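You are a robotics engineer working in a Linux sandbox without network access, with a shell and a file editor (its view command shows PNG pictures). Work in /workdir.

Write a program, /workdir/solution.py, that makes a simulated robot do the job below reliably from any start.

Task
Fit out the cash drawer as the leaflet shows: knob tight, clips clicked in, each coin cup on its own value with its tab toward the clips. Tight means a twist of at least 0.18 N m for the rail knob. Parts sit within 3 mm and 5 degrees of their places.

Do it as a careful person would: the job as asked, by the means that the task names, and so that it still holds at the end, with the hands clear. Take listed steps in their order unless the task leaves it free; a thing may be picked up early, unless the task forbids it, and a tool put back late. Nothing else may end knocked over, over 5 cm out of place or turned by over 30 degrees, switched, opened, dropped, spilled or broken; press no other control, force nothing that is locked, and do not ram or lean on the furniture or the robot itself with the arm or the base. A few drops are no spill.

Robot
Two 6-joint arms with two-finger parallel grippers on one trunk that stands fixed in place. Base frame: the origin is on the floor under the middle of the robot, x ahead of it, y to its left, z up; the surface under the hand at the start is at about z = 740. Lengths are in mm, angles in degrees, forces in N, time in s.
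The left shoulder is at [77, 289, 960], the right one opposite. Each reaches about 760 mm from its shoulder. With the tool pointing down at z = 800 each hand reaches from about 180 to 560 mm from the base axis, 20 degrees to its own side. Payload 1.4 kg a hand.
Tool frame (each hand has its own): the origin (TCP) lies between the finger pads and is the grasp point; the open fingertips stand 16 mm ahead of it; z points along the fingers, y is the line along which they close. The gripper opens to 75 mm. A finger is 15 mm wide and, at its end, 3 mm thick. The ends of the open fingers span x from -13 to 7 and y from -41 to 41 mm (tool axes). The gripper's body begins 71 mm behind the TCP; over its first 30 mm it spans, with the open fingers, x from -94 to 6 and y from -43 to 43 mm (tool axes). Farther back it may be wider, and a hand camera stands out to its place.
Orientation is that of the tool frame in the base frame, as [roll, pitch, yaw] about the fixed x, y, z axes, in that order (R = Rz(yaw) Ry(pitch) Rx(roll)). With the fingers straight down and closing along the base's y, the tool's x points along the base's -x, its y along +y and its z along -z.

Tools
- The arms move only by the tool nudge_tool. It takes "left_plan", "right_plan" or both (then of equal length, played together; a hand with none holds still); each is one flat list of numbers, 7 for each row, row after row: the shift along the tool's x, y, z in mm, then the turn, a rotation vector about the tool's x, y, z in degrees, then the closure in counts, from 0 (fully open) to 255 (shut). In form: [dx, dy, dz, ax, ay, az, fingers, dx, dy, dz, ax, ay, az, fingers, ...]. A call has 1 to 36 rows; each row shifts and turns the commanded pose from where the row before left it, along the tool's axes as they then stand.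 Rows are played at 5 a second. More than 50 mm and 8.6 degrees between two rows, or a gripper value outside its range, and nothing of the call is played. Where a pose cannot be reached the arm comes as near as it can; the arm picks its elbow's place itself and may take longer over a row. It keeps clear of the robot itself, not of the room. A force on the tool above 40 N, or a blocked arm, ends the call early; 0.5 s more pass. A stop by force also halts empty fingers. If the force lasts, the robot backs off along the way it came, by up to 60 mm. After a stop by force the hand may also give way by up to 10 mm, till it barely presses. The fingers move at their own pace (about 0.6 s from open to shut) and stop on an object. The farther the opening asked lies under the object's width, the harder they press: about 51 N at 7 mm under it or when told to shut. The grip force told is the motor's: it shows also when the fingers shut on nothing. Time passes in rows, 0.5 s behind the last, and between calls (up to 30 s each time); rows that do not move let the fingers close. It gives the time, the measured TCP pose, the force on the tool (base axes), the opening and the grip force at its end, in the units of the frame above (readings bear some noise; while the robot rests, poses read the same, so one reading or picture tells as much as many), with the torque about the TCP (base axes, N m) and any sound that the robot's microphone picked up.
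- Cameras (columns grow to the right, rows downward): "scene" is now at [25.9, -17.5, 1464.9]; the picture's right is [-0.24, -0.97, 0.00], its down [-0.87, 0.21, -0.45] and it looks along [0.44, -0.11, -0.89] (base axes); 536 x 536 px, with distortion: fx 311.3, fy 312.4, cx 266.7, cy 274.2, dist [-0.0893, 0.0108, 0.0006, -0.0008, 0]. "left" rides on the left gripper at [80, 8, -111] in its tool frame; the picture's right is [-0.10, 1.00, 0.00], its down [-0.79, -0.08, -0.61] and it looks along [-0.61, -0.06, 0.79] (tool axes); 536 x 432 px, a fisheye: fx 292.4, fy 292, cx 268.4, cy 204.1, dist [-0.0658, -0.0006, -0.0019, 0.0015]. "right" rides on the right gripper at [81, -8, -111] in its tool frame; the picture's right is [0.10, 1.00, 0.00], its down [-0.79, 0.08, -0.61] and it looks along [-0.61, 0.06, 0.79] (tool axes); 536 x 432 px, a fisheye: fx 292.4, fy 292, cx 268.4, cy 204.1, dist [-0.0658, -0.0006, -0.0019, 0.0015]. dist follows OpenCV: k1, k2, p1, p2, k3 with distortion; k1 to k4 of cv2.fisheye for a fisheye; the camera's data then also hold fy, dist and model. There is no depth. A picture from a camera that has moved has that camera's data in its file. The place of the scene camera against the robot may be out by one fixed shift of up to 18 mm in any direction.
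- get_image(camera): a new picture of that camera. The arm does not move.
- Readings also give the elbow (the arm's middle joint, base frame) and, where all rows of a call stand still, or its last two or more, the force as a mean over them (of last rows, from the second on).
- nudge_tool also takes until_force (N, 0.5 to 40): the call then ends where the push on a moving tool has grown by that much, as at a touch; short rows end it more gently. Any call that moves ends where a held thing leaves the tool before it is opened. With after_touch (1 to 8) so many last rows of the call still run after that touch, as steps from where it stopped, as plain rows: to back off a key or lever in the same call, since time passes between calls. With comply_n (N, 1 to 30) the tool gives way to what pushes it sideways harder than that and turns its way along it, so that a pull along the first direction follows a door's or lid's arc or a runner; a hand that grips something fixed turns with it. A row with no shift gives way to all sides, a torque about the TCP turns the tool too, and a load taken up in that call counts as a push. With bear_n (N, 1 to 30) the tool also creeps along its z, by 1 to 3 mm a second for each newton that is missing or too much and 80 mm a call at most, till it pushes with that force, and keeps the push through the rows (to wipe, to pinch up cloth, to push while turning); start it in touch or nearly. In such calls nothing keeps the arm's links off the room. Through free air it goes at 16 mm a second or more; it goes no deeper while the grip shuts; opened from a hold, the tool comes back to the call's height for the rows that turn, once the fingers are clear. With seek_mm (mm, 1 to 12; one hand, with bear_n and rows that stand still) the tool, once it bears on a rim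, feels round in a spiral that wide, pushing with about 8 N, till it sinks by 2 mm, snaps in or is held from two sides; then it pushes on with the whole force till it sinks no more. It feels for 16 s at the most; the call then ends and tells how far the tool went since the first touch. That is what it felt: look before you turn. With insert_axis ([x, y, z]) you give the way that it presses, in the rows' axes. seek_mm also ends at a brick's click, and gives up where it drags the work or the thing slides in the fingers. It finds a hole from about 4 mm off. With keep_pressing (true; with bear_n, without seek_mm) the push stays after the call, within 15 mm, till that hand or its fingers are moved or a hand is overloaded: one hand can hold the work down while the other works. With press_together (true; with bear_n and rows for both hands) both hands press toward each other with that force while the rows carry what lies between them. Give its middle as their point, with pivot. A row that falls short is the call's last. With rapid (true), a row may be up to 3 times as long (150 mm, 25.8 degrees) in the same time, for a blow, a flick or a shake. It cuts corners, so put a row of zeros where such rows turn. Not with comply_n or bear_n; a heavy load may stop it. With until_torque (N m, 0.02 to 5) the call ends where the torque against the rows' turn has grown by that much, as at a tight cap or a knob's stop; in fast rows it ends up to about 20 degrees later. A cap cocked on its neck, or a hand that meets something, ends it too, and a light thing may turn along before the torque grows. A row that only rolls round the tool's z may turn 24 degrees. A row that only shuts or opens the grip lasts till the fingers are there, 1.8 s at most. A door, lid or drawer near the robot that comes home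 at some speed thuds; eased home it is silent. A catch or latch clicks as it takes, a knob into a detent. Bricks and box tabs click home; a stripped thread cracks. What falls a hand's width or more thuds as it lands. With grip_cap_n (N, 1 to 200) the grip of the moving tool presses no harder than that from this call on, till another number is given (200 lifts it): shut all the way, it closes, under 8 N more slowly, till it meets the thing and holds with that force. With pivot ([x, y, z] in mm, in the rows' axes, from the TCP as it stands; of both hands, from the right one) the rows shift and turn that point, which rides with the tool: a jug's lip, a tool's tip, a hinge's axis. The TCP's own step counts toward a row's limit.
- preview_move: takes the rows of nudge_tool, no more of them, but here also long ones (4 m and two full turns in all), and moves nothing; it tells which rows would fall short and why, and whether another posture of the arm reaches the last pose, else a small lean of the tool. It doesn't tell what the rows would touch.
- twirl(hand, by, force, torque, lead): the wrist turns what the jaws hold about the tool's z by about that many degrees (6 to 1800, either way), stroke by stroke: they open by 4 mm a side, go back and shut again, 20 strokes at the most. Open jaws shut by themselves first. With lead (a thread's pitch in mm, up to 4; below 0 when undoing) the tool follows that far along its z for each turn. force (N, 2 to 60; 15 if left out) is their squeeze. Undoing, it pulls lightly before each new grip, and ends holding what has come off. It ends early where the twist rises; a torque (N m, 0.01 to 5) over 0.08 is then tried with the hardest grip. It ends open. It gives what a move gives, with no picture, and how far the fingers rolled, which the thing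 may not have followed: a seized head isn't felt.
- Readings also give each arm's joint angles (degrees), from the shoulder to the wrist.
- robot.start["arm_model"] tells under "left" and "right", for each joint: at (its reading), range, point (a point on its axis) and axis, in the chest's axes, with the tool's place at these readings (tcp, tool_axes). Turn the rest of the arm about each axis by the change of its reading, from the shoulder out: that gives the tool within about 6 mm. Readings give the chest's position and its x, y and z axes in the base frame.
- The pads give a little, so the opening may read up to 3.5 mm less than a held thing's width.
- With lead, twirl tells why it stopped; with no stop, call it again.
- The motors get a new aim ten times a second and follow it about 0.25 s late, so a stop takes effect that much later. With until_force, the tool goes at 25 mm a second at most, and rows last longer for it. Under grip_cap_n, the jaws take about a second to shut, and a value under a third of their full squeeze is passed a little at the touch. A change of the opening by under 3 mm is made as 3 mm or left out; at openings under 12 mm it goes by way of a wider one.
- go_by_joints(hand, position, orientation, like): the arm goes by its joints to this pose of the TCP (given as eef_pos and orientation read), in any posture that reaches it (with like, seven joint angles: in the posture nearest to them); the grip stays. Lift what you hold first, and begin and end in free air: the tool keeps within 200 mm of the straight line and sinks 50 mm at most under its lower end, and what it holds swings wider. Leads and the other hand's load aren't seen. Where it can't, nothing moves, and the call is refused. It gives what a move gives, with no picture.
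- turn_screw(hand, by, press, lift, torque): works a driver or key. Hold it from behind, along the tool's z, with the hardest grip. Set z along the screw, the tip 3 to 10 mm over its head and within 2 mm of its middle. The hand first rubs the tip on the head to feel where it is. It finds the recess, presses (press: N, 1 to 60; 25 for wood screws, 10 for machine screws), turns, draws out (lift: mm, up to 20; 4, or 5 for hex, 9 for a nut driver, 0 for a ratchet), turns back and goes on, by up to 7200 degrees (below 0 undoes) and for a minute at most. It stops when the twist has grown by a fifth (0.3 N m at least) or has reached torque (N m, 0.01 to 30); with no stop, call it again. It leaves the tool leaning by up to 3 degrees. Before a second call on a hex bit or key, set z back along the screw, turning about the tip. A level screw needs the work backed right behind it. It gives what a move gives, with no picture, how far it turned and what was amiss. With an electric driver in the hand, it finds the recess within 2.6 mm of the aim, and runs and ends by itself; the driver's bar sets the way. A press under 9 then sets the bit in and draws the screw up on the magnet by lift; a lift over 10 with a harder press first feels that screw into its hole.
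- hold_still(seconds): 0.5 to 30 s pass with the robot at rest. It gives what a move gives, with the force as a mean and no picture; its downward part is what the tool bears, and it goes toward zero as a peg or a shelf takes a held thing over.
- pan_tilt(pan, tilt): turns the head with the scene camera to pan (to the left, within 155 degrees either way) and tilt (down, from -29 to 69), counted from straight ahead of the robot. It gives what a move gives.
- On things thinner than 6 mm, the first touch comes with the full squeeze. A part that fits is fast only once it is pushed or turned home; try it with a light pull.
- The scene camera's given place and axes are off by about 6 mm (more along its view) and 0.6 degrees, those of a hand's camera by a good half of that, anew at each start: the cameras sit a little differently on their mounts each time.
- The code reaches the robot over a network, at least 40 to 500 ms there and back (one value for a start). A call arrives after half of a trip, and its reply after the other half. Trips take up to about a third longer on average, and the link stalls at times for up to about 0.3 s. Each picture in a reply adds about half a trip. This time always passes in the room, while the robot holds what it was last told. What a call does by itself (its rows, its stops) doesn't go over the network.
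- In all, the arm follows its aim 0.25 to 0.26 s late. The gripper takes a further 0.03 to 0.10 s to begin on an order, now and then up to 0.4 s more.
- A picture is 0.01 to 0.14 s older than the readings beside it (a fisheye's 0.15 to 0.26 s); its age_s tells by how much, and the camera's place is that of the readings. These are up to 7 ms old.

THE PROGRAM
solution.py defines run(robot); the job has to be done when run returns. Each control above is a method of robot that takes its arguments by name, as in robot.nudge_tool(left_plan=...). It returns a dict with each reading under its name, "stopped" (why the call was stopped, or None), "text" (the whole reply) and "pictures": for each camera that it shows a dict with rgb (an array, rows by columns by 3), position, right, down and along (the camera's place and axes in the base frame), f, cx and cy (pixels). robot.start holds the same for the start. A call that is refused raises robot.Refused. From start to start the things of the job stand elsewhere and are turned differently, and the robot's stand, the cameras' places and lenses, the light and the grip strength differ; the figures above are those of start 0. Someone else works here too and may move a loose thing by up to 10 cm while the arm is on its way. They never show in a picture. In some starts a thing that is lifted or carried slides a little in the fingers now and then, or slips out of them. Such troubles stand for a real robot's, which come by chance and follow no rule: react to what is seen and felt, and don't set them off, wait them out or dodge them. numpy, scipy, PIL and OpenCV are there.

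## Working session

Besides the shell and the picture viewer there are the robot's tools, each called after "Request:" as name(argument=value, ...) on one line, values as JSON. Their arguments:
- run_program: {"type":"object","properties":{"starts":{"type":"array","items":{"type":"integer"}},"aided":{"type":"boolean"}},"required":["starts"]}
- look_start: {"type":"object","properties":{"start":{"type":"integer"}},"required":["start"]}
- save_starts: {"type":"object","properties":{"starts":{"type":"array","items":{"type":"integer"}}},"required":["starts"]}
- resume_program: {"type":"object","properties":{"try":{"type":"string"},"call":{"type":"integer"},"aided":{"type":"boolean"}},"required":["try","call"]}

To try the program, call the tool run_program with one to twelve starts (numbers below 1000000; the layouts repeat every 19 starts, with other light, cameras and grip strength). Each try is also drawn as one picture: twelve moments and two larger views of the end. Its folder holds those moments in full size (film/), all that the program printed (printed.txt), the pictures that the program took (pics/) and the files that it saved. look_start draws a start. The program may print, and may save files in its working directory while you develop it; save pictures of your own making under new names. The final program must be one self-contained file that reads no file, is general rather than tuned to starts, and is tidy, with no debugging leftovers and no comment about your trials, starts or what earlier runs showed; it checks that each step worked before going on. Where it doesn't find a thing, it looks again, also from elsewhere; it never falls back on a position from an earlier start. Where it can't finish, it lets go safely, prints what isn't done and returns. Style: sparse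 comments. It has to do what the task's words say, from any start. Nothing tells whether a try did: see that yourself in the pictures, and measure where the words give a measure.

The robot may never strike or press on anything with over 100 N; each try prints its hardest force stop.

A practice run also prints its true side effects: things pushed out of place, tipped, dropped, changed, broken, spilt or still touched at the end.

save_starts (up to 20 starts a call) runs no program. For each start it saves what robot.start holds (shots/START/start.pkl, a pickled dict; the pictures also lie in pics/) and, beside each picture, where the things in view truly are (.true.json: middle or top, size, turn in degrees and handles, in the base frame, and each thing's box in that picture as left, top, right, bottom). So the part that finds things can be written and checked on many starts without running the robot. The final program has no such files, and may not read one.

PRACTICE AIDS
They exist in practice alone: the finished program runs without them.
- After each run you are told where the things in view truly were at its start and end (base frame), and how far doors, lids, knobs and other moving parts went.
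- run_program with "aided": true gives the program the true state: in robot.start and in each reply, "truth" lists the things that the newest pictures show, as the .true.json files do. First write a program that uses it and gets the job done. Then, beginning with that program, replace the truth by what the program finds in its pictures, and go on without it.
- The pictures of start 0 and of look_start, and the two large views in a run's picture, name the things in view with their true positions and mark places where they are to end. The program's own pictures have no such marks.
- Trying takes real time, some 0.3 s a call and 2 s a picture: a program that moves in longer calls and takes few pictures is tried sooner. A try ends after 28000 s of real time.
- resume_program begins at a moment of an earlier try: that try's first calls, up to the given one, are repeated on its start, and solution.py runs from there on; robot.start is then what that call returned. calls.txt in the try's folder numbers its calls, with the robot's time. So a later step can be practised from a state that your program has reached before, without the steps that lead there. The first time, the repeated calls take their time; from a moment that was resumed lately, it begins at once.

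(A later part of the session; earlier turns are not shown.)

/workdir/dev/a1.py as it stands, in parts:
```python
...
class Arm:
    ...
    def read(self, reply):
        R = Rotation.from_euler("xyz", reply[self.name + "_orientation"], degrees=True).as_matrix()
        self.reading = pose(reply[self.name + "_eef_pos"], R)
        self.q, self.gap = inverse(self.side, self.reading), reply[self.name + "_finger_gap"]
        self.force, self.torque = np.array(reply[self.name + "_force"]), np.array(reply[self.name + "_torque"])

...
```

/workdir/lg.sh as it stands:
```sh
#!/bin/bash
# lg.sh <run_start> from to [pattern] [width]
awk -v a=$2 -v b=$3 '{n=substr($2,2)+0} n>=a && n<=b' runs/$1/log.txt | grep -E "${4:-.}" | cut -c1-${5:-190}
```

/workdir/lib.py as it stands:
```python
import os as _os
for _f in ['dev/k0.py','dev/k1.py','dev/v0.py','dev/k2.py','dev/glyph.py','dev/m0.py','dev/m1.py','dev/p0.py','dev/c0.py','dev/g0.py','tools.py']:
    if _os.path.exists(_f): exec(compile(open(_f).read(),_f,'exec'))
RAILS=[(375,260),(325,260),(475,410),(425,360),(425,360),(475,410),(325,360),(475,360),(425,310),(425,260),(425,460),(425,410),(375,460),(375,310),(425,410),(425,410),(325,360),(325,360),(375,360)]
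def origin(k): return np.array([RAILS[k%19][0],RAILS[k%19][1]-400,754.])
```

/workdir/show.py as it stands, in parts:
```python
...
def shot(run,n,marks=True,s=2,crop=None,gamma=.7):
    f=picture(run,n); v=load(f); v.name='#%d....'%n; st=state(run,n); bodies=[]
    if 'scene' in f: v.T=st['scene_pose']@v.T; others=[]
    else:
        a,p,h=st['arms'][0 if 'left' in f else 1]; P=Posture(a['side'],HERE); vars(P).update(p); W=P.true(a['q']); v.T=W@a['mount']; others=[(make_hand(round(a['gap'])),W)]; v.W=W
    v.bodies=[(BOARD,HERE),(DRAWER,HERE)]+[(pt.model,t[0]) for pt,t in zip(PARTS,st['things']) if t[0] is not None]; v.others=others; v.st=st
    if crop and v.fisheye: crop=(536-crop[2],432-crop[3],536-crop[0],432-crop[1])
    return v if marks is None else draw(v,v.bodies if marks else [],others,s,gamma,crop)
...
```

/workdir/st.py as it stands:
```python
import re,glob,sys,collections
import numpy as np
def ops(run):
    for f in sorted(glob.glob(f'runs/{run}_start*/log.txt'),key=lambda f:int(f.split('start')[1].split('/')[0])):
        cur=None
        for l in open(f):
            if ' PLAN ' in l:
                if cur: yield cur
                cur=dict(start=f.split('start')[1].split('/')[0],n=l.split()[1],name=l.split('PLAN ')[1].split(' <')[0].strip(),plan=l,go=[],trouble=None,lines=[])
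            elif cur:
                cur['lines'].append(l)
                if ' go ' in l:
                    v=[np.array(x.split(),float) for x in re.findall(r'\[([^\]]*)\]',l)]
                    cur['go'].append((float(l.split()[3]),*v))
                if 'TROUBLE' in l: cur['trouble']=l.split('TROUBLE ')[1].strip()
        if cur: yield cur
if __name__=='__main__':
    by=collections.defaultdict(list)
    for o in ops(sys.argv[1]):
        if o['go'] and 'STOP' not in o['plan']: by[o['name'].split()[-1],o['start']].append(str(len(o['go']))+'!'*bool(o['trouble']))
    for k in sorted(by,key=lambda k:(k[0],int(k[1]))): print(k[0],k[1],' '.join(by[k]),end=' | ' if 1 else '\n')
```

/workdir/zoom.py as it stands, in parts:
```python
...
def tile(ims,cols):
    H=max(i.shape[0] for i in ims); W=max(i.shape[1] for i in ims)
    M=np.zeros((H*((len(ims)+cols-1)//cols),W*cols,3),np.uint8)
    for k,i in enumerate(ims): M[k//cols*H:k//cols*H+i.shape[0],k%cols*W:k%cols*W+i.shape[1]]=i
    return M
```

```bash
cd /workdir && sed -i "s/if ' go ' in l:/if l.split()[2]=='go':/" st.py && python st.py 026
```

```text
clip 0 4 4 3 3 | clip 1 3 3 3 3 | clip 2 12 8 3 3 | clip 4 3 4 3 3 | clip 5 6 6 3 | clip 7 5 3 5 | clip 8 7 3 3 7 | clip 9 3 9 3 4 | clip 14 3 3 13 3 | cup 0 10 8 41! 41! 43! 42! 42! 11 8 8 8 8 8 13 | cup 1 8 11 9 8 8 8 9 15 | cup 2 8 15 28! 8 9 8 12 9 27 | cup 4 15 8 8 9 8 23 27 16 | cup 8 8 8 9 9 8 9 8 12 | cup 9 8 8 9 8 17 41! 41! 12 10 8 | cup 14 10 8 12 9 8 8 30 27 10 | divider 0 7 7 8 | divider 1 7 8 7 | divider 2 9 24 7 | divider 4 13 8 8 | divider 5 7 8 7 | divider 7 7 20! 9 22! 9 | divider 8 14! 8 8 9 | divider 9 9 8 12! 7 | divider 10 8 8 8 | divider 12 9 8 8 | divider 14 17! 8 7 10! 15! 9 | knob 0 3 | knob 1 4 | knob 2 3 | knob 4 18 | knob 5 4 | knob 7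 7 | knob 8 5 | knob 9 5 | knob 12 3 | knob 14 5 | rail 0 9 | rail 1 8 | rail 2 5 | rail 4 6 | rail 5 9 | rail 7 7 | rail 8 7 | rail 9 5 | rail 10 31! | rail 12 8 | rail 14 5 | 
```

```bash
cd /workdir && cat > st2.py <<'E'
from st import *
np.set_printoptions(precision=1,suppress=True,linewidth=200,sign=' ')
for o in ops('026'):
    if 'cup' in o['name'] and 'STOP' not in o['plan'] and 14<len(o['go']) and (not o['trouble'] or o['n'] in sys.argv[1:]):
        print(o['start'],o['n'],o['name'],re.findall(r'-> <(\w+) c\S+ (tilt\d+) tip(\[.*?\]) y(\[.*?\])',o['plan'])[0], o['trouble'])
        free=o['go'][5]
        print('   free F',free[3],'M',free[4])
        s=''
        for h,place,off,F,M in o['go'][6:]:
            if h<6: s+=' (%.1f %.1f z%.1f F%.0f M%.1f %.1f)'%(*off,F[2],*M[:2])
        print(s)
E
python st2.py; grep PLAN runs/026_start0/log.txt | grep grey | cut -c1-30;  grep PLAN runs/026_start9/log.txt | grep yellow | cut -c1-30
```

```text
1 #447 orange cup ('right', 'tilt7', '[21.4  1.  35.1]', '[-1.  0.  0.]') None
   free F [ 0.6  0.   2. ] M [-0.5  0.1  0.2]
 (0.2 -0.2 z5.2 F8 M-1.2 -0.2) (0.3 0.0 z5.4 F6 M-0.6 0.3) (-1.0 0.3 z5.2 F6 M-1.3 0.0) (-0.0 0.8 z5.2 F6 M1.6 -0.1) (-0.0 -0.5 z5.3 F6 M-0.6 -0.3) (1.3 0.1 z5.2 F7 M-0.7 -0.7) (-2.5 1.3 z3.4 F2 M-0.3 0.0) (-3.0 1.1 z-2.0 F2 M-0.2 0.2)
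2 #376 red cup ('right', 'tilt8', '[21.8  0.  39. ]', '[0. 1. 0.]') None
   free F [-7.5 -5.7 -0.8] M [ 0.  -0.7 -0.1]
 (-0.2 1.5 z6.2 F7 M1.1 -0.3) (0.7 0.3 z6.5 F6 M0.9 -0.2) (-0.7 0.0 z6.1 F6 M1.1 -0.4) (0.9 -0.4 z6.4 F6 M0.9 -0.1) (0.2 -0.7 z5.8 F5 M-1.7 2.0) (-2.1 -2.0 z7.1 F7 M-2.5 0.4) (-0.3 -0.6 z4.5 F1 M-0.3 0.4) (0.4 -0.4 z-0.4 F3 M-1.2 0.4)
2 #554 orange cup ('right', 'tilt22', '[21.4  3.1 35.6]', '[-1.  0.  0.]') None
   free F [ 7.   6.3 -1.7] M [-0.4  0.1  0.2]
 (-0.3 1.8 z8.0 F6 M-2.5 0.8) (-0.3 0.7 z8.0 F7 M-3.3 0.8) (-0.6 -0.4 z7.7 F7 M-2.9 1.0) (1.0 0.5 z7.9 F5 M-2.3 0.8) (0.0 -0.7 z7.7 F6 M-3.0 0.4) (1.1 -0.0 z8.0 F4 M-2.0 0.1) (0.6 0.1 z6.8 F9 M-4.6 1.4) (0.9 -0.7 z7.1 F8 M-3.6 0.9) (0.6 -0.2 z6.9 F8 M-4.1 0.9) (0.3 0.2 z7.2 F8 M-3.4 0.9) (-0.1 -0.6 z7.4 F7 M-3.3 0.8) (-0.8 -0.4 z7.0 F8 M-3.3 0.7) (-0.7 1.0 z6.8 F6 M-2.0 0.6) (0.4 1.0 z7.0 F9 M-4.1 0.9) (1.0 0.5 z6.8 F8 M-3.2 0.7) (-0.5 -0.6 z6.8 F6 M-2.5 -0.2) (-0.9 -0.8 z7.1 F5 M-1.7 0.5) (0.2 -0.2 z4.7 F1 M-0.6 0.3) (0.7 0.1 z-0.1 F4 M0.2 0.3)
4 #342 blue cup ('right', 'tilt0', '[21.4 -0.  35. ]', '[-1.  0.  0.]') None
   free F [-2.  -0.2  1.2] M [ 0.1  0.7 -0.2]
 (-0.1 -0.3 z7.3 F12 M5.2 2.7) (-0.3 0.3 z7.3 F13 M5.9 3.4) (0.1 -0.7 z7.5 F11 M3.7 4.0) (-0.7 0.6 z7.5 F12 M5.1 -0.3) (-0.4 -0.2 z7.9 F12 M5.3 0.2) (-0.2 -0.6 z7.9 F10 M5.0 -0.7) (-0.4 -0.3 z4.8 F2 M0.1 0.7) (-0.8 -0.9 z0.1 F7 M-0.7 0.9)
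4 #452 yellow cup ('right', 'tilt0', '[21.4 -0.  35. ]', '[-1.  0.  0.]') None
   free F [ 0.8 -1.3  2.5] M [-0.6  0.1  0.3]
 (0.1 0.3 z7.2 F9 M4.7 0.2) (-0.2 -0.4 z7.0 F8 M3.2 -0.3) (1.4 0.1 z7.0 F11 M3.7 -0.3) (-0.1 -0.1 z6.9 F10 M2.5 1.5) (-1.0 0.6 z6.8 F11 M4.9 -0.5) (0.5 -1.8 z7.1 F10 M4.2 -0.3) (0.0 -0.2 z6.8 F7 M4.0 -0.8) (0.1 0.9 z6.8 F8 M3.8 -0.9) (-0.3 0.4 z6.8 F8 M2.8 -0.3) (0.8 -0.1 z6.8 F10 M4.3 -0.3) (-1.3 -1.8 z6.3 F7 M-1.2 -0.1) (-2.0 -0.2 z6.6 F7 M-0.9 0.0) (0.3 -0.2 z6.4 F9 M3.7 -1.1) (-0.4 -0.3 z5.0 F3 M-0.4 0.1) (-0.7 -0.1 z-0.9 F1 M-0.6 -0.2)
4 #488 green cup ('right', 'tilt15', '[21.4  2.1 35.3]', '[-1.  0.  0.]') None
   free F [-0.1 -0.4  2.1] M [-0.1  0.4  0.3]
 (0.0 -0.8 z7.0 F11 M0.0 0.0) (-0.5 -0.9 z7.0 F11 M3.9 -0.6) (-0.1 0.6 z7.0 F12 M-0.3 0.5) (1.7 0.1 z7.0 F11 M-0.4 0.1) (-0.6 -0.2 z7.0 F12 M-2.1 0.2) (-0.2 -0.2 z6.9 F13 M1.4 0.1) (0.3 -0.6 z6.6 F9 M-2.8 -0.1) (0.6 0.6 z6.6 F10 M-2.8 -0.1) (-0.5 -0.3 z6.6 F12 M-1.3 0.2) (0.1 0.7 z6.4 F12 M-2.9 0.0) (-0.7 1.0 z6.3 F12 M-1.6 0.8) (1.3 0.7 z6.5 F9 M-1.4 0.6) (-1.9 0.4 z6.6 F10 M2.8 -0.2) (-0.2 1.5 z6.4 F10 M3.0 -0.1) (-1.2 0.2 z6.2 F11 M3.2 -0.5) (-0.7 0.4 z6.3 F9 M3.3 -0.3) (0.7 -0.2 z6.2 F8 M2.2 0.1) (0.2 -0.7 z3.1 F1 M0.2 0.9) (-0.3 -0.5 z-0.6 F8 M-1.5 0.5)
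4 #528 orange cup ('right', 'tilt0', '[21.4  0.  35. ]', '[0. 1. 0.]') None
   free F [-0.1 -0.2  2.3] M [-0.4  0.4 -0.2]
 (-0.9 -0.5 z7.6 F8 M-3.4 2.3) (-0.8 -0.5 z7.3 F8 M-3.4 2.7) (0.5 0.7 z7.0 F6 M1.7 -1.1) (0.7 -0.5 z7.2 F7 M-2.5 -0.5) (-0.1 0.6 z7.4 F9 M-2.5 -1.4) (-1.2 -0.4 z7.1 F8 M-3.0 2.9) (0.6 0.3 z6.8 F9 M-2.1 -1.0) (-0.7 -0.6 z2.9 F1 M-0.3 0.8) (0.1 -0.5 z-0.9 F5 M-0.9 0.8)
9 #458 purple cup ('right', 'tilt0', '[21.4 -0.  35. ]', '[-1.  0.  0.]') None
   free F [-0.4 -0.6  1.7] M [ 0.1  0.5  0.8]
 (0.3 -0.8 z7.0 F14 M6.0 0.5) (0.1 -0.1 z7.1 F12 M5.0 1.2) (-0.1 0.8 z6.9 F15 M6.9 1.8) (0.2 0.2 z7.0 F11 M4.0 3.4) (0.1 0.7 z7.1 F9 M3.0 2.8) (0.3 0.3 z6.9 F12 M4.2 3.4) (1.3 0.0 z7.1 F12 M6.0 4.2) (1.4 -0.5 z6.7 F13 M5.7 4.3) (0.3 -1.0 z4.2 F2 M-0.3 -0.1) (0.5 -1.4 z0.7 F9 M-1.1 2.0)
14 #514 yellow cup ('right', 'tilt0', '[21.4  0.  35. ]', '[0. 1. 0.]') None
   free F [ 0.  -0.1  1.6] M [-0.3  0.6  0.3]
 (0.1 -0.2 z6.9 F10 M1.3 -0.7) (-0.4 0.8 z7.0 F9 M1.9 -1.6) (-1.4 0.7 z6.9 F10 M1.7 -1.2) (-1.3 -0.6 z7.1 F10 M-4.1 0.1) (0.7 0.6 z6.9 F10 M-3.5 -0.7) (-0.4 0.0 z7.0 F8 M1.7 -0.7) (0.5 -1.4 z7.1 F9 M-3.4 -0.2) (0.9 -0.2 z6.8 F10 M-2.7 -0.8) (-0.5 -0.9 z6.9 F8 M-3.6 -0.3) (0.8 1.3 z6.7 F9 M-2.4 -0.4) (-0.7 1.3 z6.5 F11 M1.0 -0.8) (1.1 0.2 z6.5 F9 M-2.2 -1.0) (2.0 -1.0 z6.7 F10 M-3.3 -1.0) (-0.8 -3.0 z6.9 F8 M-2.3 0.6) (-0.8 -1.8 z6.8 F6 M-1.6 1.6) (0.6 2.3 z6.2 F8 M1.0 -1.2) (-1.7 -0.4 z6.5 F9 M-3.7 1.8) (1.7 1.3 z6.7 F9 M-1.9 -0.5) (0.2 -2.8 z6.3 F7 M-2.4 -1.0) (-0.5 1.4 z3.6 F1 M-0.2 0.2) (-0.6 1.8 z-1.2 F5 M0.5 -0.5)
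14 #558 green cup ('right', 'tilt15', '[21.4  2.1 35.3]', '[-1.  0.  0.]') None
   free F [-0.8 -3.4  0.5] M [-0.1  0.1  0.7]
 (-0.0 0.5 z7.5 F10 M2.8 -0.1) (-0.1 -0.6 z7.7 F10 M1.7 0.8) (0.9 0.4 z7.6 F9 M1.2 0.5) (-0.5 0.3 z7.9 F8 M2.5 0.5) (0.7 -0.2 z7.8 F9 M1.6 0.1) (-1.1 -1.2 z7.6 F10 M-2.5 1.0) (0.6 -0.1 z7.1 F7 M1.9 0.7) (-0.4 0.7 z6.7 F9 M-1.0 0.9) (-1.2 -1.5 z6.8 F8 M-2.1 0.5) (0.1 0.0 z6.8 F9 M-2.1 0.7) (-1.4 -0.4 z7.0 F8 M-2.3 0.8) (0.2 0.9 z7.3 F7 M1.1 -0.2) (-1.0 -1.2 z6.5 F9 M-2.7 1.2) (0.3 0.9 z6.7 F8 M0.9 0.1) (0.5 -0.0 z6.8 F8 M-2.4 0.7) (-0.7 -0.5 z6.3 F9 M-3.1 1.7) (-1.3 -1.8 z6.3 F9 M-2.9 1.0) (0.0 1.1 z3.9 F2 M-0.7 0.7) (-0.3 1.3 z-0.3 F4 M0.6 0.6)
602 #324 PLAN grey cup <right 
701 #391 PLAN grey cup <left c
765 #440 PLAN grey cup <left c
779 #449 PLAN grey cup <left c
851 #505 PLAN grey cup <left c
915 #555 PLAN grey cup <left c
927 #564 PLAN grey cup <left c
1000 #619 PLAN grey cup <left 
1109 #673 PLAN grey cup <right
872 #487 PLAN yellow cup <righ
941 #541 PLAN yellow cup <righ
997 #590 PLAN yellow cup <righ
1010 #599 PLAN yellow cup <rig
```

```bash
cd /workdir && python - <<'E'
import sys
__name__='x'
exec(open('show.py').read())
ims=[shot('026_start10',n,m,1.9,(100,130,436,432)) for n in (109,142) for m in (0,1)]
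cv2.imwrite('v/a.png',tile(ims,2))
E
./lg.sh 026_start10 95 104 "PLAN|rail" 250
```

```text
204 #99 PLAN rail <left c0.59 tilt23 tip[ 0.7 -0.   3.4] y[-0.  1. -0.] gap44> -> <left c0.76 tilt22 tip[ 0.7 -0.   3.4] y[0. 1. 0.] gap44> goal[114.5   0.   43.3] r[  0.   0. -90.]
213 #102 track rail <0.96 sup0.82 n236 col0.93 bl0.13 sh0.55 [ -0.4 400.1   7.4] r[ 0.3  0.1 -0.2]>
```

View /workdir/v/a.png

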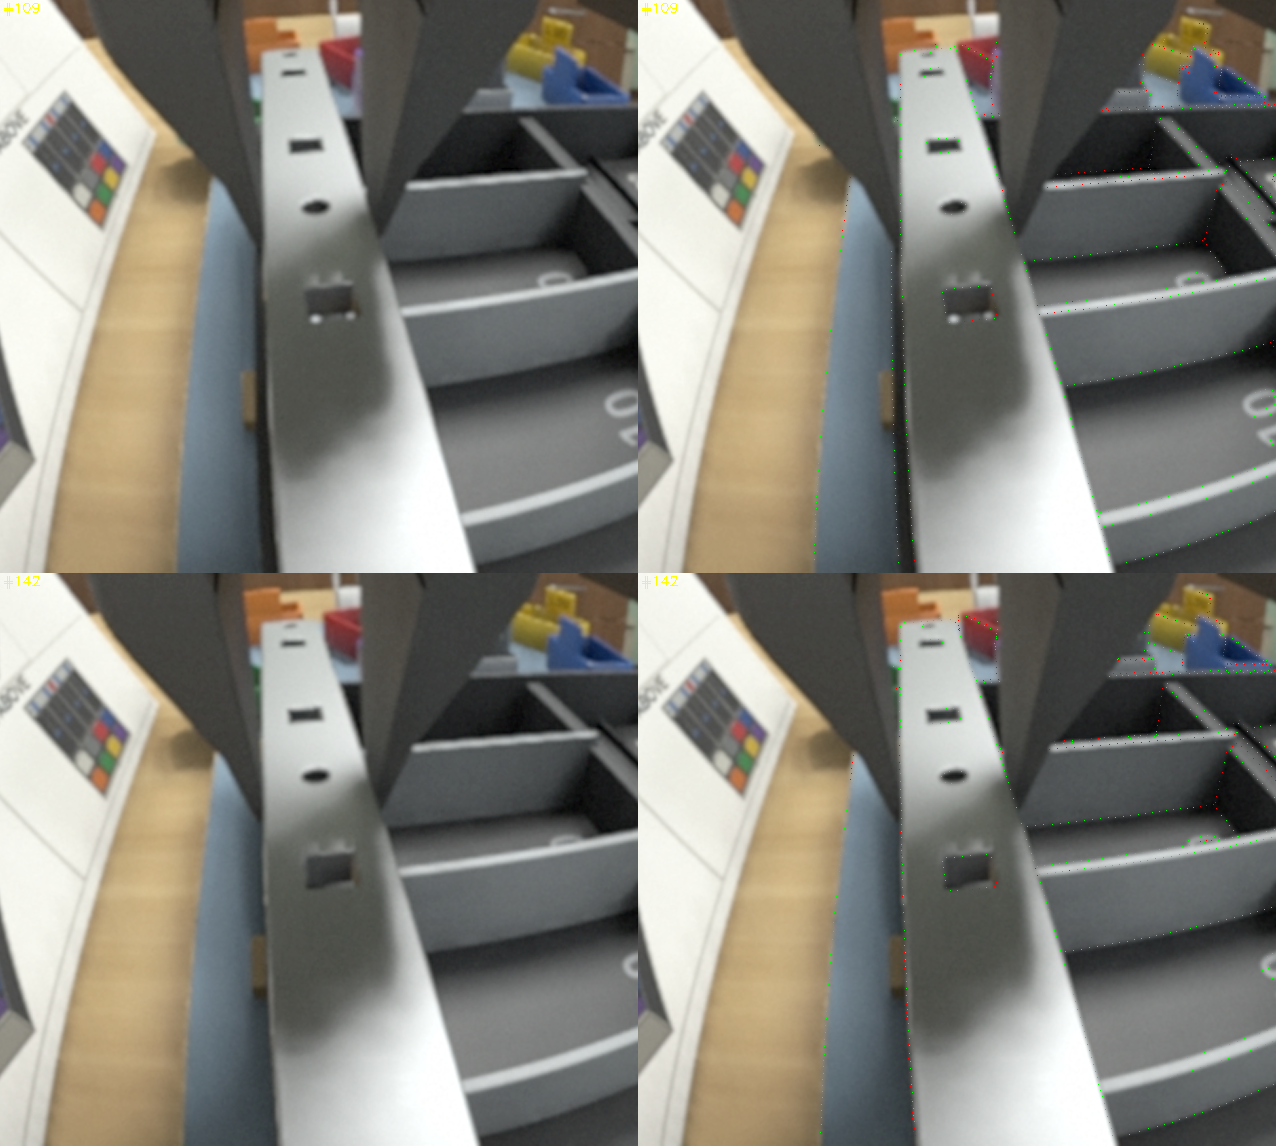

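```bash
cd /workdir && ./lg.sh 026_start8 208 275 "PLAN|TROUB|press|STOP|appro|SOUND|detect|closed|take" 210; echo; ./lg.sh 026_start9 298 328 "PLAN|TROUB|press|STOP|appro|SOUND|closed|take|go" 210; ./lg.sh 026_start0 745 760 "PLAN|TROUB|STOP|appro|SOUND|closed|take|go|held" 210
```

```text
488 #210 STOP right stopped in row 9 (right hand): the torque grew by the amount asked; the commanded pose is now the measured one
495 #214 PLAN clip <right c3.47 tilt16 tip[-0.8 -0.3  7.8] y[-0.6 -0.2 -0.8] gap48> -> <right c0.66 tilt26 tip[-0.8 -0.3  7.8] y[-0.6 -0.2 -0.8] gap48> ROUGH STOP[-91.7 259.8  10. ] r[-64.7  77.1 -76.2]
504 #216 TROUBLE clip the arm fell short
504 #216 PLAN clip <right c3.93 tilt28 tip[-46.6   3.2  -8.2] y[ 0.6  0.2 -0.8] gap22> -> <right c1.21 tilt38 tip[-46.6   3.2  -8.2] y[ 0.6  0.2 -0.8] gap22> ROUGH STOP[-73.7 223.8  10. ] r[-64.7  77.1 -76.2]
514 #219 detect clip <0.68 sup0.58 n217 col0.80 bl0.12 sh1.00 [154.1 -32.6   7.4] r[ -41.   109.6 -114.3]> <0.49 sup0.20 n220 col0.81 bl0.15 sh0.73 [156.2 -45.5   8.5] r[-14.5  10.9 106.2]>
514 #219 take 3.5809192361597963 2.1378637074998927 2
518 #220 approach 13 [-0.2 -1.4 -5.9  0.1  0.6 -0.3]
520 #221 TROUBLE clip the fingers met something
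526 #223 detect clip <0.74 sup0.69 n209 col0.76 bl0.18 sh1.00 [154.1 -36.8   8.9] r[ -40.6  109.1 -114.1]> <0.73 sup0.68 n210 col0.77 bl0.18 sh1.00 [154.5 -37.1   8. ] r[ -40.3  109.  -113.4]>
526 #223 PLAN clip <right c4.24 tilt22 tip[-78.3   0.  -40. ] y[-0.8 -0.3  0.6] gap32> -> <right c1.05 tilt30 tip[-78.3   0.  -40. ] y[-0.8 -0.3  0.6] gap32> ROUGH STOP[-91.7 259.8  10. ] r[-64.7  77.1 -76.2]
537 #225 detect clip <0.49 sup0.62 n152 col0.48 bl0.10 sh0.23 [155.6 -35.6   8.8] r[ -42.9  109.6 -112.3]>
537 #225 TROUBLE clip it is not in sight
542 #227 detect clip <0.75 sup0.66 n210 col0.80 bl0.17 sh1.00 [153.8 -36.4   9.3] r[ -40.8  108.8 -114.6]> <0.73 sup0.66 n211 col0.80 bl0.17 sh1.00 [154.3 -36.7   8.1] r[ -40.7  109.1 -113.7]>
542 #227 PLAN clip <right c4.58 tilt28 tip[-78.3   0.  -40. ] y[ 0.3  0.1 -0.9] gap29> -> <right c0.65 tilt37 tip[-78.3   0.  -40. ] y[ 0.3  0.1 -0.9] gap29> ROUGH STOP[-91.7 259.8  10. ] r[-64.7  77.1 -76.2]
555 #229 detect clip <0.76 sup0.62 n204 col0.87 bl0.15 sh0.52 [154.2 -34.5   9.2] r[ -40.8  108.4 -115. ]> <0.74 sup0.63 n205 col0.86 bl0.15 sh0.47 [154.5 -34.3   8.5] r[ -40.7  108.5 -114.7]>
555 #229 take 1.9562519518545136 0.3965969943636665 2
559 #230 approach 13 [-0.6  0.1 -5.5 -0.2  0.6  0.1]
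561 #231 TROUBLE clip the fingers met something
566 #233 detect clip <0.74 sup0.69 n208 col0.77 bl0.20 sh0.99 [154.  -36.5   9.2] r[ -40.5  109.2 -113.9]> <0.73 sup0.68 n210 col0.78 bl0.20 sh1.00 [154.8 -37.    7.5] r[ -40.3  109.4 -112.6]>
566 #233 PLAN clip <right c4.56 tilt16 tip[-58.9   3.7 -20.4] y[-0.8 -0.3  0.5] gap24> -> <right c1.58 tilt24 tip[-58.9   3.7 -20.4] y[-0.8 -0.3  0.5] gap17> ROUGH STOP[-73.7 223.8  10. ] r[-64.7  77.1 -76.2]
577 #235 detect clip <0.50 sup0.64 n164 col0.45 bl0.13 sh0.29 [154.7 -35.6   8.3] r[ -42.7  110.7 -112.7]>
577 #235 TROUBLE clip it is not in sight
582 #237 detect clip <0.74 sup0.69 n208 col0.77 bl0.20 sh0.99 [153.6 -36.1   9.7] r[ -41.3  109.7 -114.6]> <0.73 sup0.68 n208 col0.77 bl0.19 sh1.00 [154.2 -36.5   8.3] r[ -41.1  109.8 -113.9]>
582 #237 PLAN clip <right c5.05 tilt16 tip[-0.8 -0.3  7.8] y[-0.6 -0.2 -0.8] gap48> -> <right c0.54 tilt25 tip[-0.8 -0.3  7.8] y[-0.6 -0.2 -0.8] gap48> ROUGH STOP[-91.7 259.8  10. ] r[-64.7  77.1 -76.2]
594 #239 detect clip <0.73 sup0.86 n116 col0.70 bl0.05 sh0.20 [153.6 -36.   10.7] r[ -40.4  109.2 -115.9]> <0.61 sup0.82 n116 col0.66 bl0.05 sh0.20 [151.4 -36.7  12.2] r[ -40.8  108.2 -104.7]>
594 #239 take 1.147942589593743 1.1860346515258555 2
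599 #240 approach 13 [-1.2 -0.4 -5.2 -0.5  0.6 -0.3]
601 #241 TROUBLE clip the fingers met something
604 #243 detect clip <0.76 sup0.72 n210 col0.75 bl0.18 sh0.99 [153.7 -35.9  10.1] r[ -41.   109.6 -114.2]> <0.76 sup0.71 n210 col0.76 bl0.17 sh0.99 [154.4 -36.3   8.6] r[ -40.8  109.8 -113. ]>
604 #243 PLAN clip <right c4.38 tilt46 tip[-78.3   0.  -40. ] y[ 0.7  0.2 -0.6] gap31> -> <right c1.63 tilt52 tip[-78.3   0.  -40. ] y[ 0.7  0.2 -0.6] gap31> ROUGH STOP[-117.4  338.2   10. ] r[  -0.  -128.1  12
618 #245 detect clip <0.64 sup0.48 n271 col0.89 bl0.11 sh0.98 [153.3 -35.3   6.9] r[ -42.3  110.6 -114.2]> <0.68 sup0.33 n98 col0.94 bl0.07 sh0.48 [163.9 -59.7   9.6] r[-14.3   9.7 112.2]>
618 #245 take 171.9433057036758 131.4283580353488 -2.8462963104248047
618 #245 PLAN clip <right c4.07 tilt16 tip[ 2.8 -1.1  3.6] y[ 0.3  0.9 -0. ] gap32> -> <right c0.22 tilt10 tip[ 2.8 -1.1  3.6] y[ 0.3  0.9 -0. ] gap39> ROUGH STOP[  46.  -366.9    9.3] r[ 12.7  22.  -59.1]
626 #247 detect clip <0.45 sup0.16 n243 col0.74 bl0.09 sh0.69 [161.1 -54.6   9.1] r[-14.7  10.  111.5]> <0.60 sup0.46 n126 col0.81 bl0.13 sh0.93 [154.2 -37.2  11.1] r[ -41.8  111.1 -112.7]>
626 #247 take 15.336876502724259 131.46869515093067 -3.435443162918091
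626 #247 PLAN clip <left c1.79 tilt55 tip[0.8 0.  8.4] y[ 0.  1. -0.] gap33> -> <left c1.57 tilt53 tip[0.8 0.  8.4] y[0. 1. 0.] gap26> goal[114.5 -37.5  53.3] r[0. 0. 0.]
637 #250 take 1.6152867928525874 0.7523934987985376 2
640 #251 approach 13 [-0.8 -1.1 -0.4 -0.1 -0.1  0.4]
641 #252 approach 0 [-0.6  0.2 -0.2 -0.2 -0.1  0.3]
642 #253 closed 17.2 16.9
660 #264 press 3.0 F [-2.9 -0.1  6.8] sunk 2.582928246349354 gap 16.9
662 #265 press 7.5 F [-5.1 -0.3 10. ] sunk 3.8220197160604528 gap 16.9
663 #266 press 12.0 F [-11.6   6.1  14.4] sunk 5.285330577833179 gap 16.9
664 #267 press 16.5 F [-15.1   8.2  17.5] sunk 6.481114804313776 gap 16.9
665 #268 press 21.0 F [-13.2   1.6  20.5] sunk 7.5275112703777864 gap 16.9
666 #269 SOUND heard: snap
666 #269 press 25.5 F [-15.3   4.9  22.9] sunk 9.075557179150337 gap 17.2
669 #271 STOP left stopped in row 1 (left hand): the force on the tool passed its limit at 40 N (the readings are from after the stop); the commanded pose is now the measured one
670 #273 PLAN clip <left c1.24 tilt40 tip[0.6 0.  8.2] y[0. 1. 0.] gap33> -> <left c0.96 tilt38 tip[0.6 0.  8.2] y[0. 1. 0.] gap26> goal[114.5  37.5  53.3] r[0. 0. 0.]
675 #275 take 0.22619906238180776 0.28813452561745984 2

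602 #298 go 19.5 [0. 0. 0.] is [-0.4 -0.4 19.9] F [-0.2 -0.6  3. ] M [-0.3  0.6  0.8] gap 17.1
604 #300 go 12.5 [0. 0. 0.] is [ 0.9  0.7 12.9] F [ 0.5 -0.7  2.4] M [0.3 0.9 0.4] gap 17.1
605 #301 go 2.3 [0. 0. 0.] is [-0.5 -1.3  5.1] F [-5.6 -1.1  8.7] M [0.2 0.3 0.3] gap 17.1
607 #302 go 2.3 [0.3 0.8 0. ] is [-0.1 -0.8  5.3] F [-7.2 -1.2 10.3] M [0.4 0.1 0.3] gap 17.1
608 #303 go 2.3 [0.3 1.5 0. ] is [-0.2 -0.7  4.9] F [-8.  -0.8 11.2] M [ 0.3 -0.3  0.3] gap 17.1
609 #304 go 2.3 [0.5 2.4 0. ] is [3.3 2.8 6.2] F [-0.6  0.3  3.1] M [0.5 0.8 0.2] gap 17.1
610 #305 go 1.3 [0.5 2.4 0. ] is [6.4 3.5 5.8] F [-0.9 -0.3  5.9] M [-0.2  0.5  0.5] gap 17.1
612 #306 go 2.3 [-1.3  0.6  0. ] is [3.1 1.  5.9] F [-1.3 -1.8  4.3] M [0.3 0.5 0. ] gap 17.1
613 #307 go 2.3 [-3.1  0.3  0. ] is [-2.2 -1.4  2.4] F [1.1 0.8 2.9] M [-0.7  0.6  0.1] gap 17.1
614 #308 press 3.0 F [-7.3 -0.6 10.7] sunk 3.8917967392483774 gap 17.1
615 #309 press 7.5 F [-14.8  -2.3  20.7] sunk 5.2841218919838155 gap 17.1
616 #310 press 10.0 F [-18.5  -1.7  23.9] sunk 6.1524470334789925 gap 17.1
617 #311 SOUND heard: snap
617 #311 STOP right stopped in row 1 (right hand): the force on the tool passed its limit at 43 N (the readings are from after the stop); the commanded pose is now the measured one
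617 #311 press 14.5 F [-7.7 -0.8  8. ] sunk 4.732335900414043 gap 17.1
620 #315 PLAN clip <left c1.51 tilt47 tip[0.7 0.  8.3] y[0. 1. 0.] gap33> -> <left c1.25 tilt45 tip[0.7 0.  8.3] y[0. 1. 0.] gap26> goal[114.5  37.5  53.3] r[0. 0. 0.]
628 #318 take 1.4546316290092165 0.7982252099589024 2
629 #319 approach 13 [ 2.5  4.6 -6.3  0.4 -0.3  0.8]
631 #320 TROUBLE clip the fingers met something
635 #322 PLAN clip <left c3.02 tilt47 tip[0.7 0.  8.3] y[-0.  1.  0.] gap33> -> <left c1.25 tilt45 tip[0.7 0.  8.3] y[0. 1. 0.] gap26> goal[114.5  37.5  53.3] r[0. 0. 0.]
642 #324 take 1.7105274973419642 0.7563886592778521 2
644 #325 approach 13 [ 2.5  5.2 -6.1  0.7 -0.2  0.8]
645 #326 TROUBLE clip the fingers met something
1211 #745 go 12.0 [ 0. -0.  0.] is [-0.6 -0.5 11.7] F [-2.6 -3.1  1.1] M [0.4 0.3 0.3] gap 31.0
1213 #746 go 3.7 [ 0. -0.  0.] is [0.7 0.5 3.9] F [-0.4 -0.4  2.3] M [0.  0.4 0. ] gap 31.0
1214 #747 go -1.5 [ 0. -0.  0.] is [ 0.9  0.6 -1.1] F [-0.1 -1.1  3. ] M [ 0.5  0.3 -0.2] gap 31.0
1216 #750 PLAN orange cup <right c0.77 tilt0 tip[21.4  0.  35. ] y[-0.  1.  0.] gap48> -> <right c0.15 tilt0 tip[21.4  0.  35. ] y[0. 1. 0.] gap48> goal[-103.4  112.5    4.3] r[0. 0. 0.]
1221 #752 take 0.5498977156650893 0.7745654766574057 2
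1223 #753 approach 13 [ 1.1 -1.8  0.6  0.3 -0.   0.2]
1224 #754 approach 0 [-0.2 -0.  -0.6  0.1 -0.1  0.4]
1225 #755 closed 31.0 31.6
1227 #756 STOP right stopped in row 6 (right hand): the held thing left the tool; the commanded pose is now the measured one
1227 #756 TROUBLE orange cup it slipped out
1230 #758 PLAN orange cup <right c1.21 tilt8 tip[21.8  0.  39. ] y[ 0.  1. -0.] gap48> -> <right c0.19 tilt8 tip[21.8  0.  39. ] y[0. 1. 0.] gap48> goal[-103.4  112.5    4.3] r[0. 0. 0.]
1235 #760 take 0.8220901433976898 0.7455130214361265 2
```

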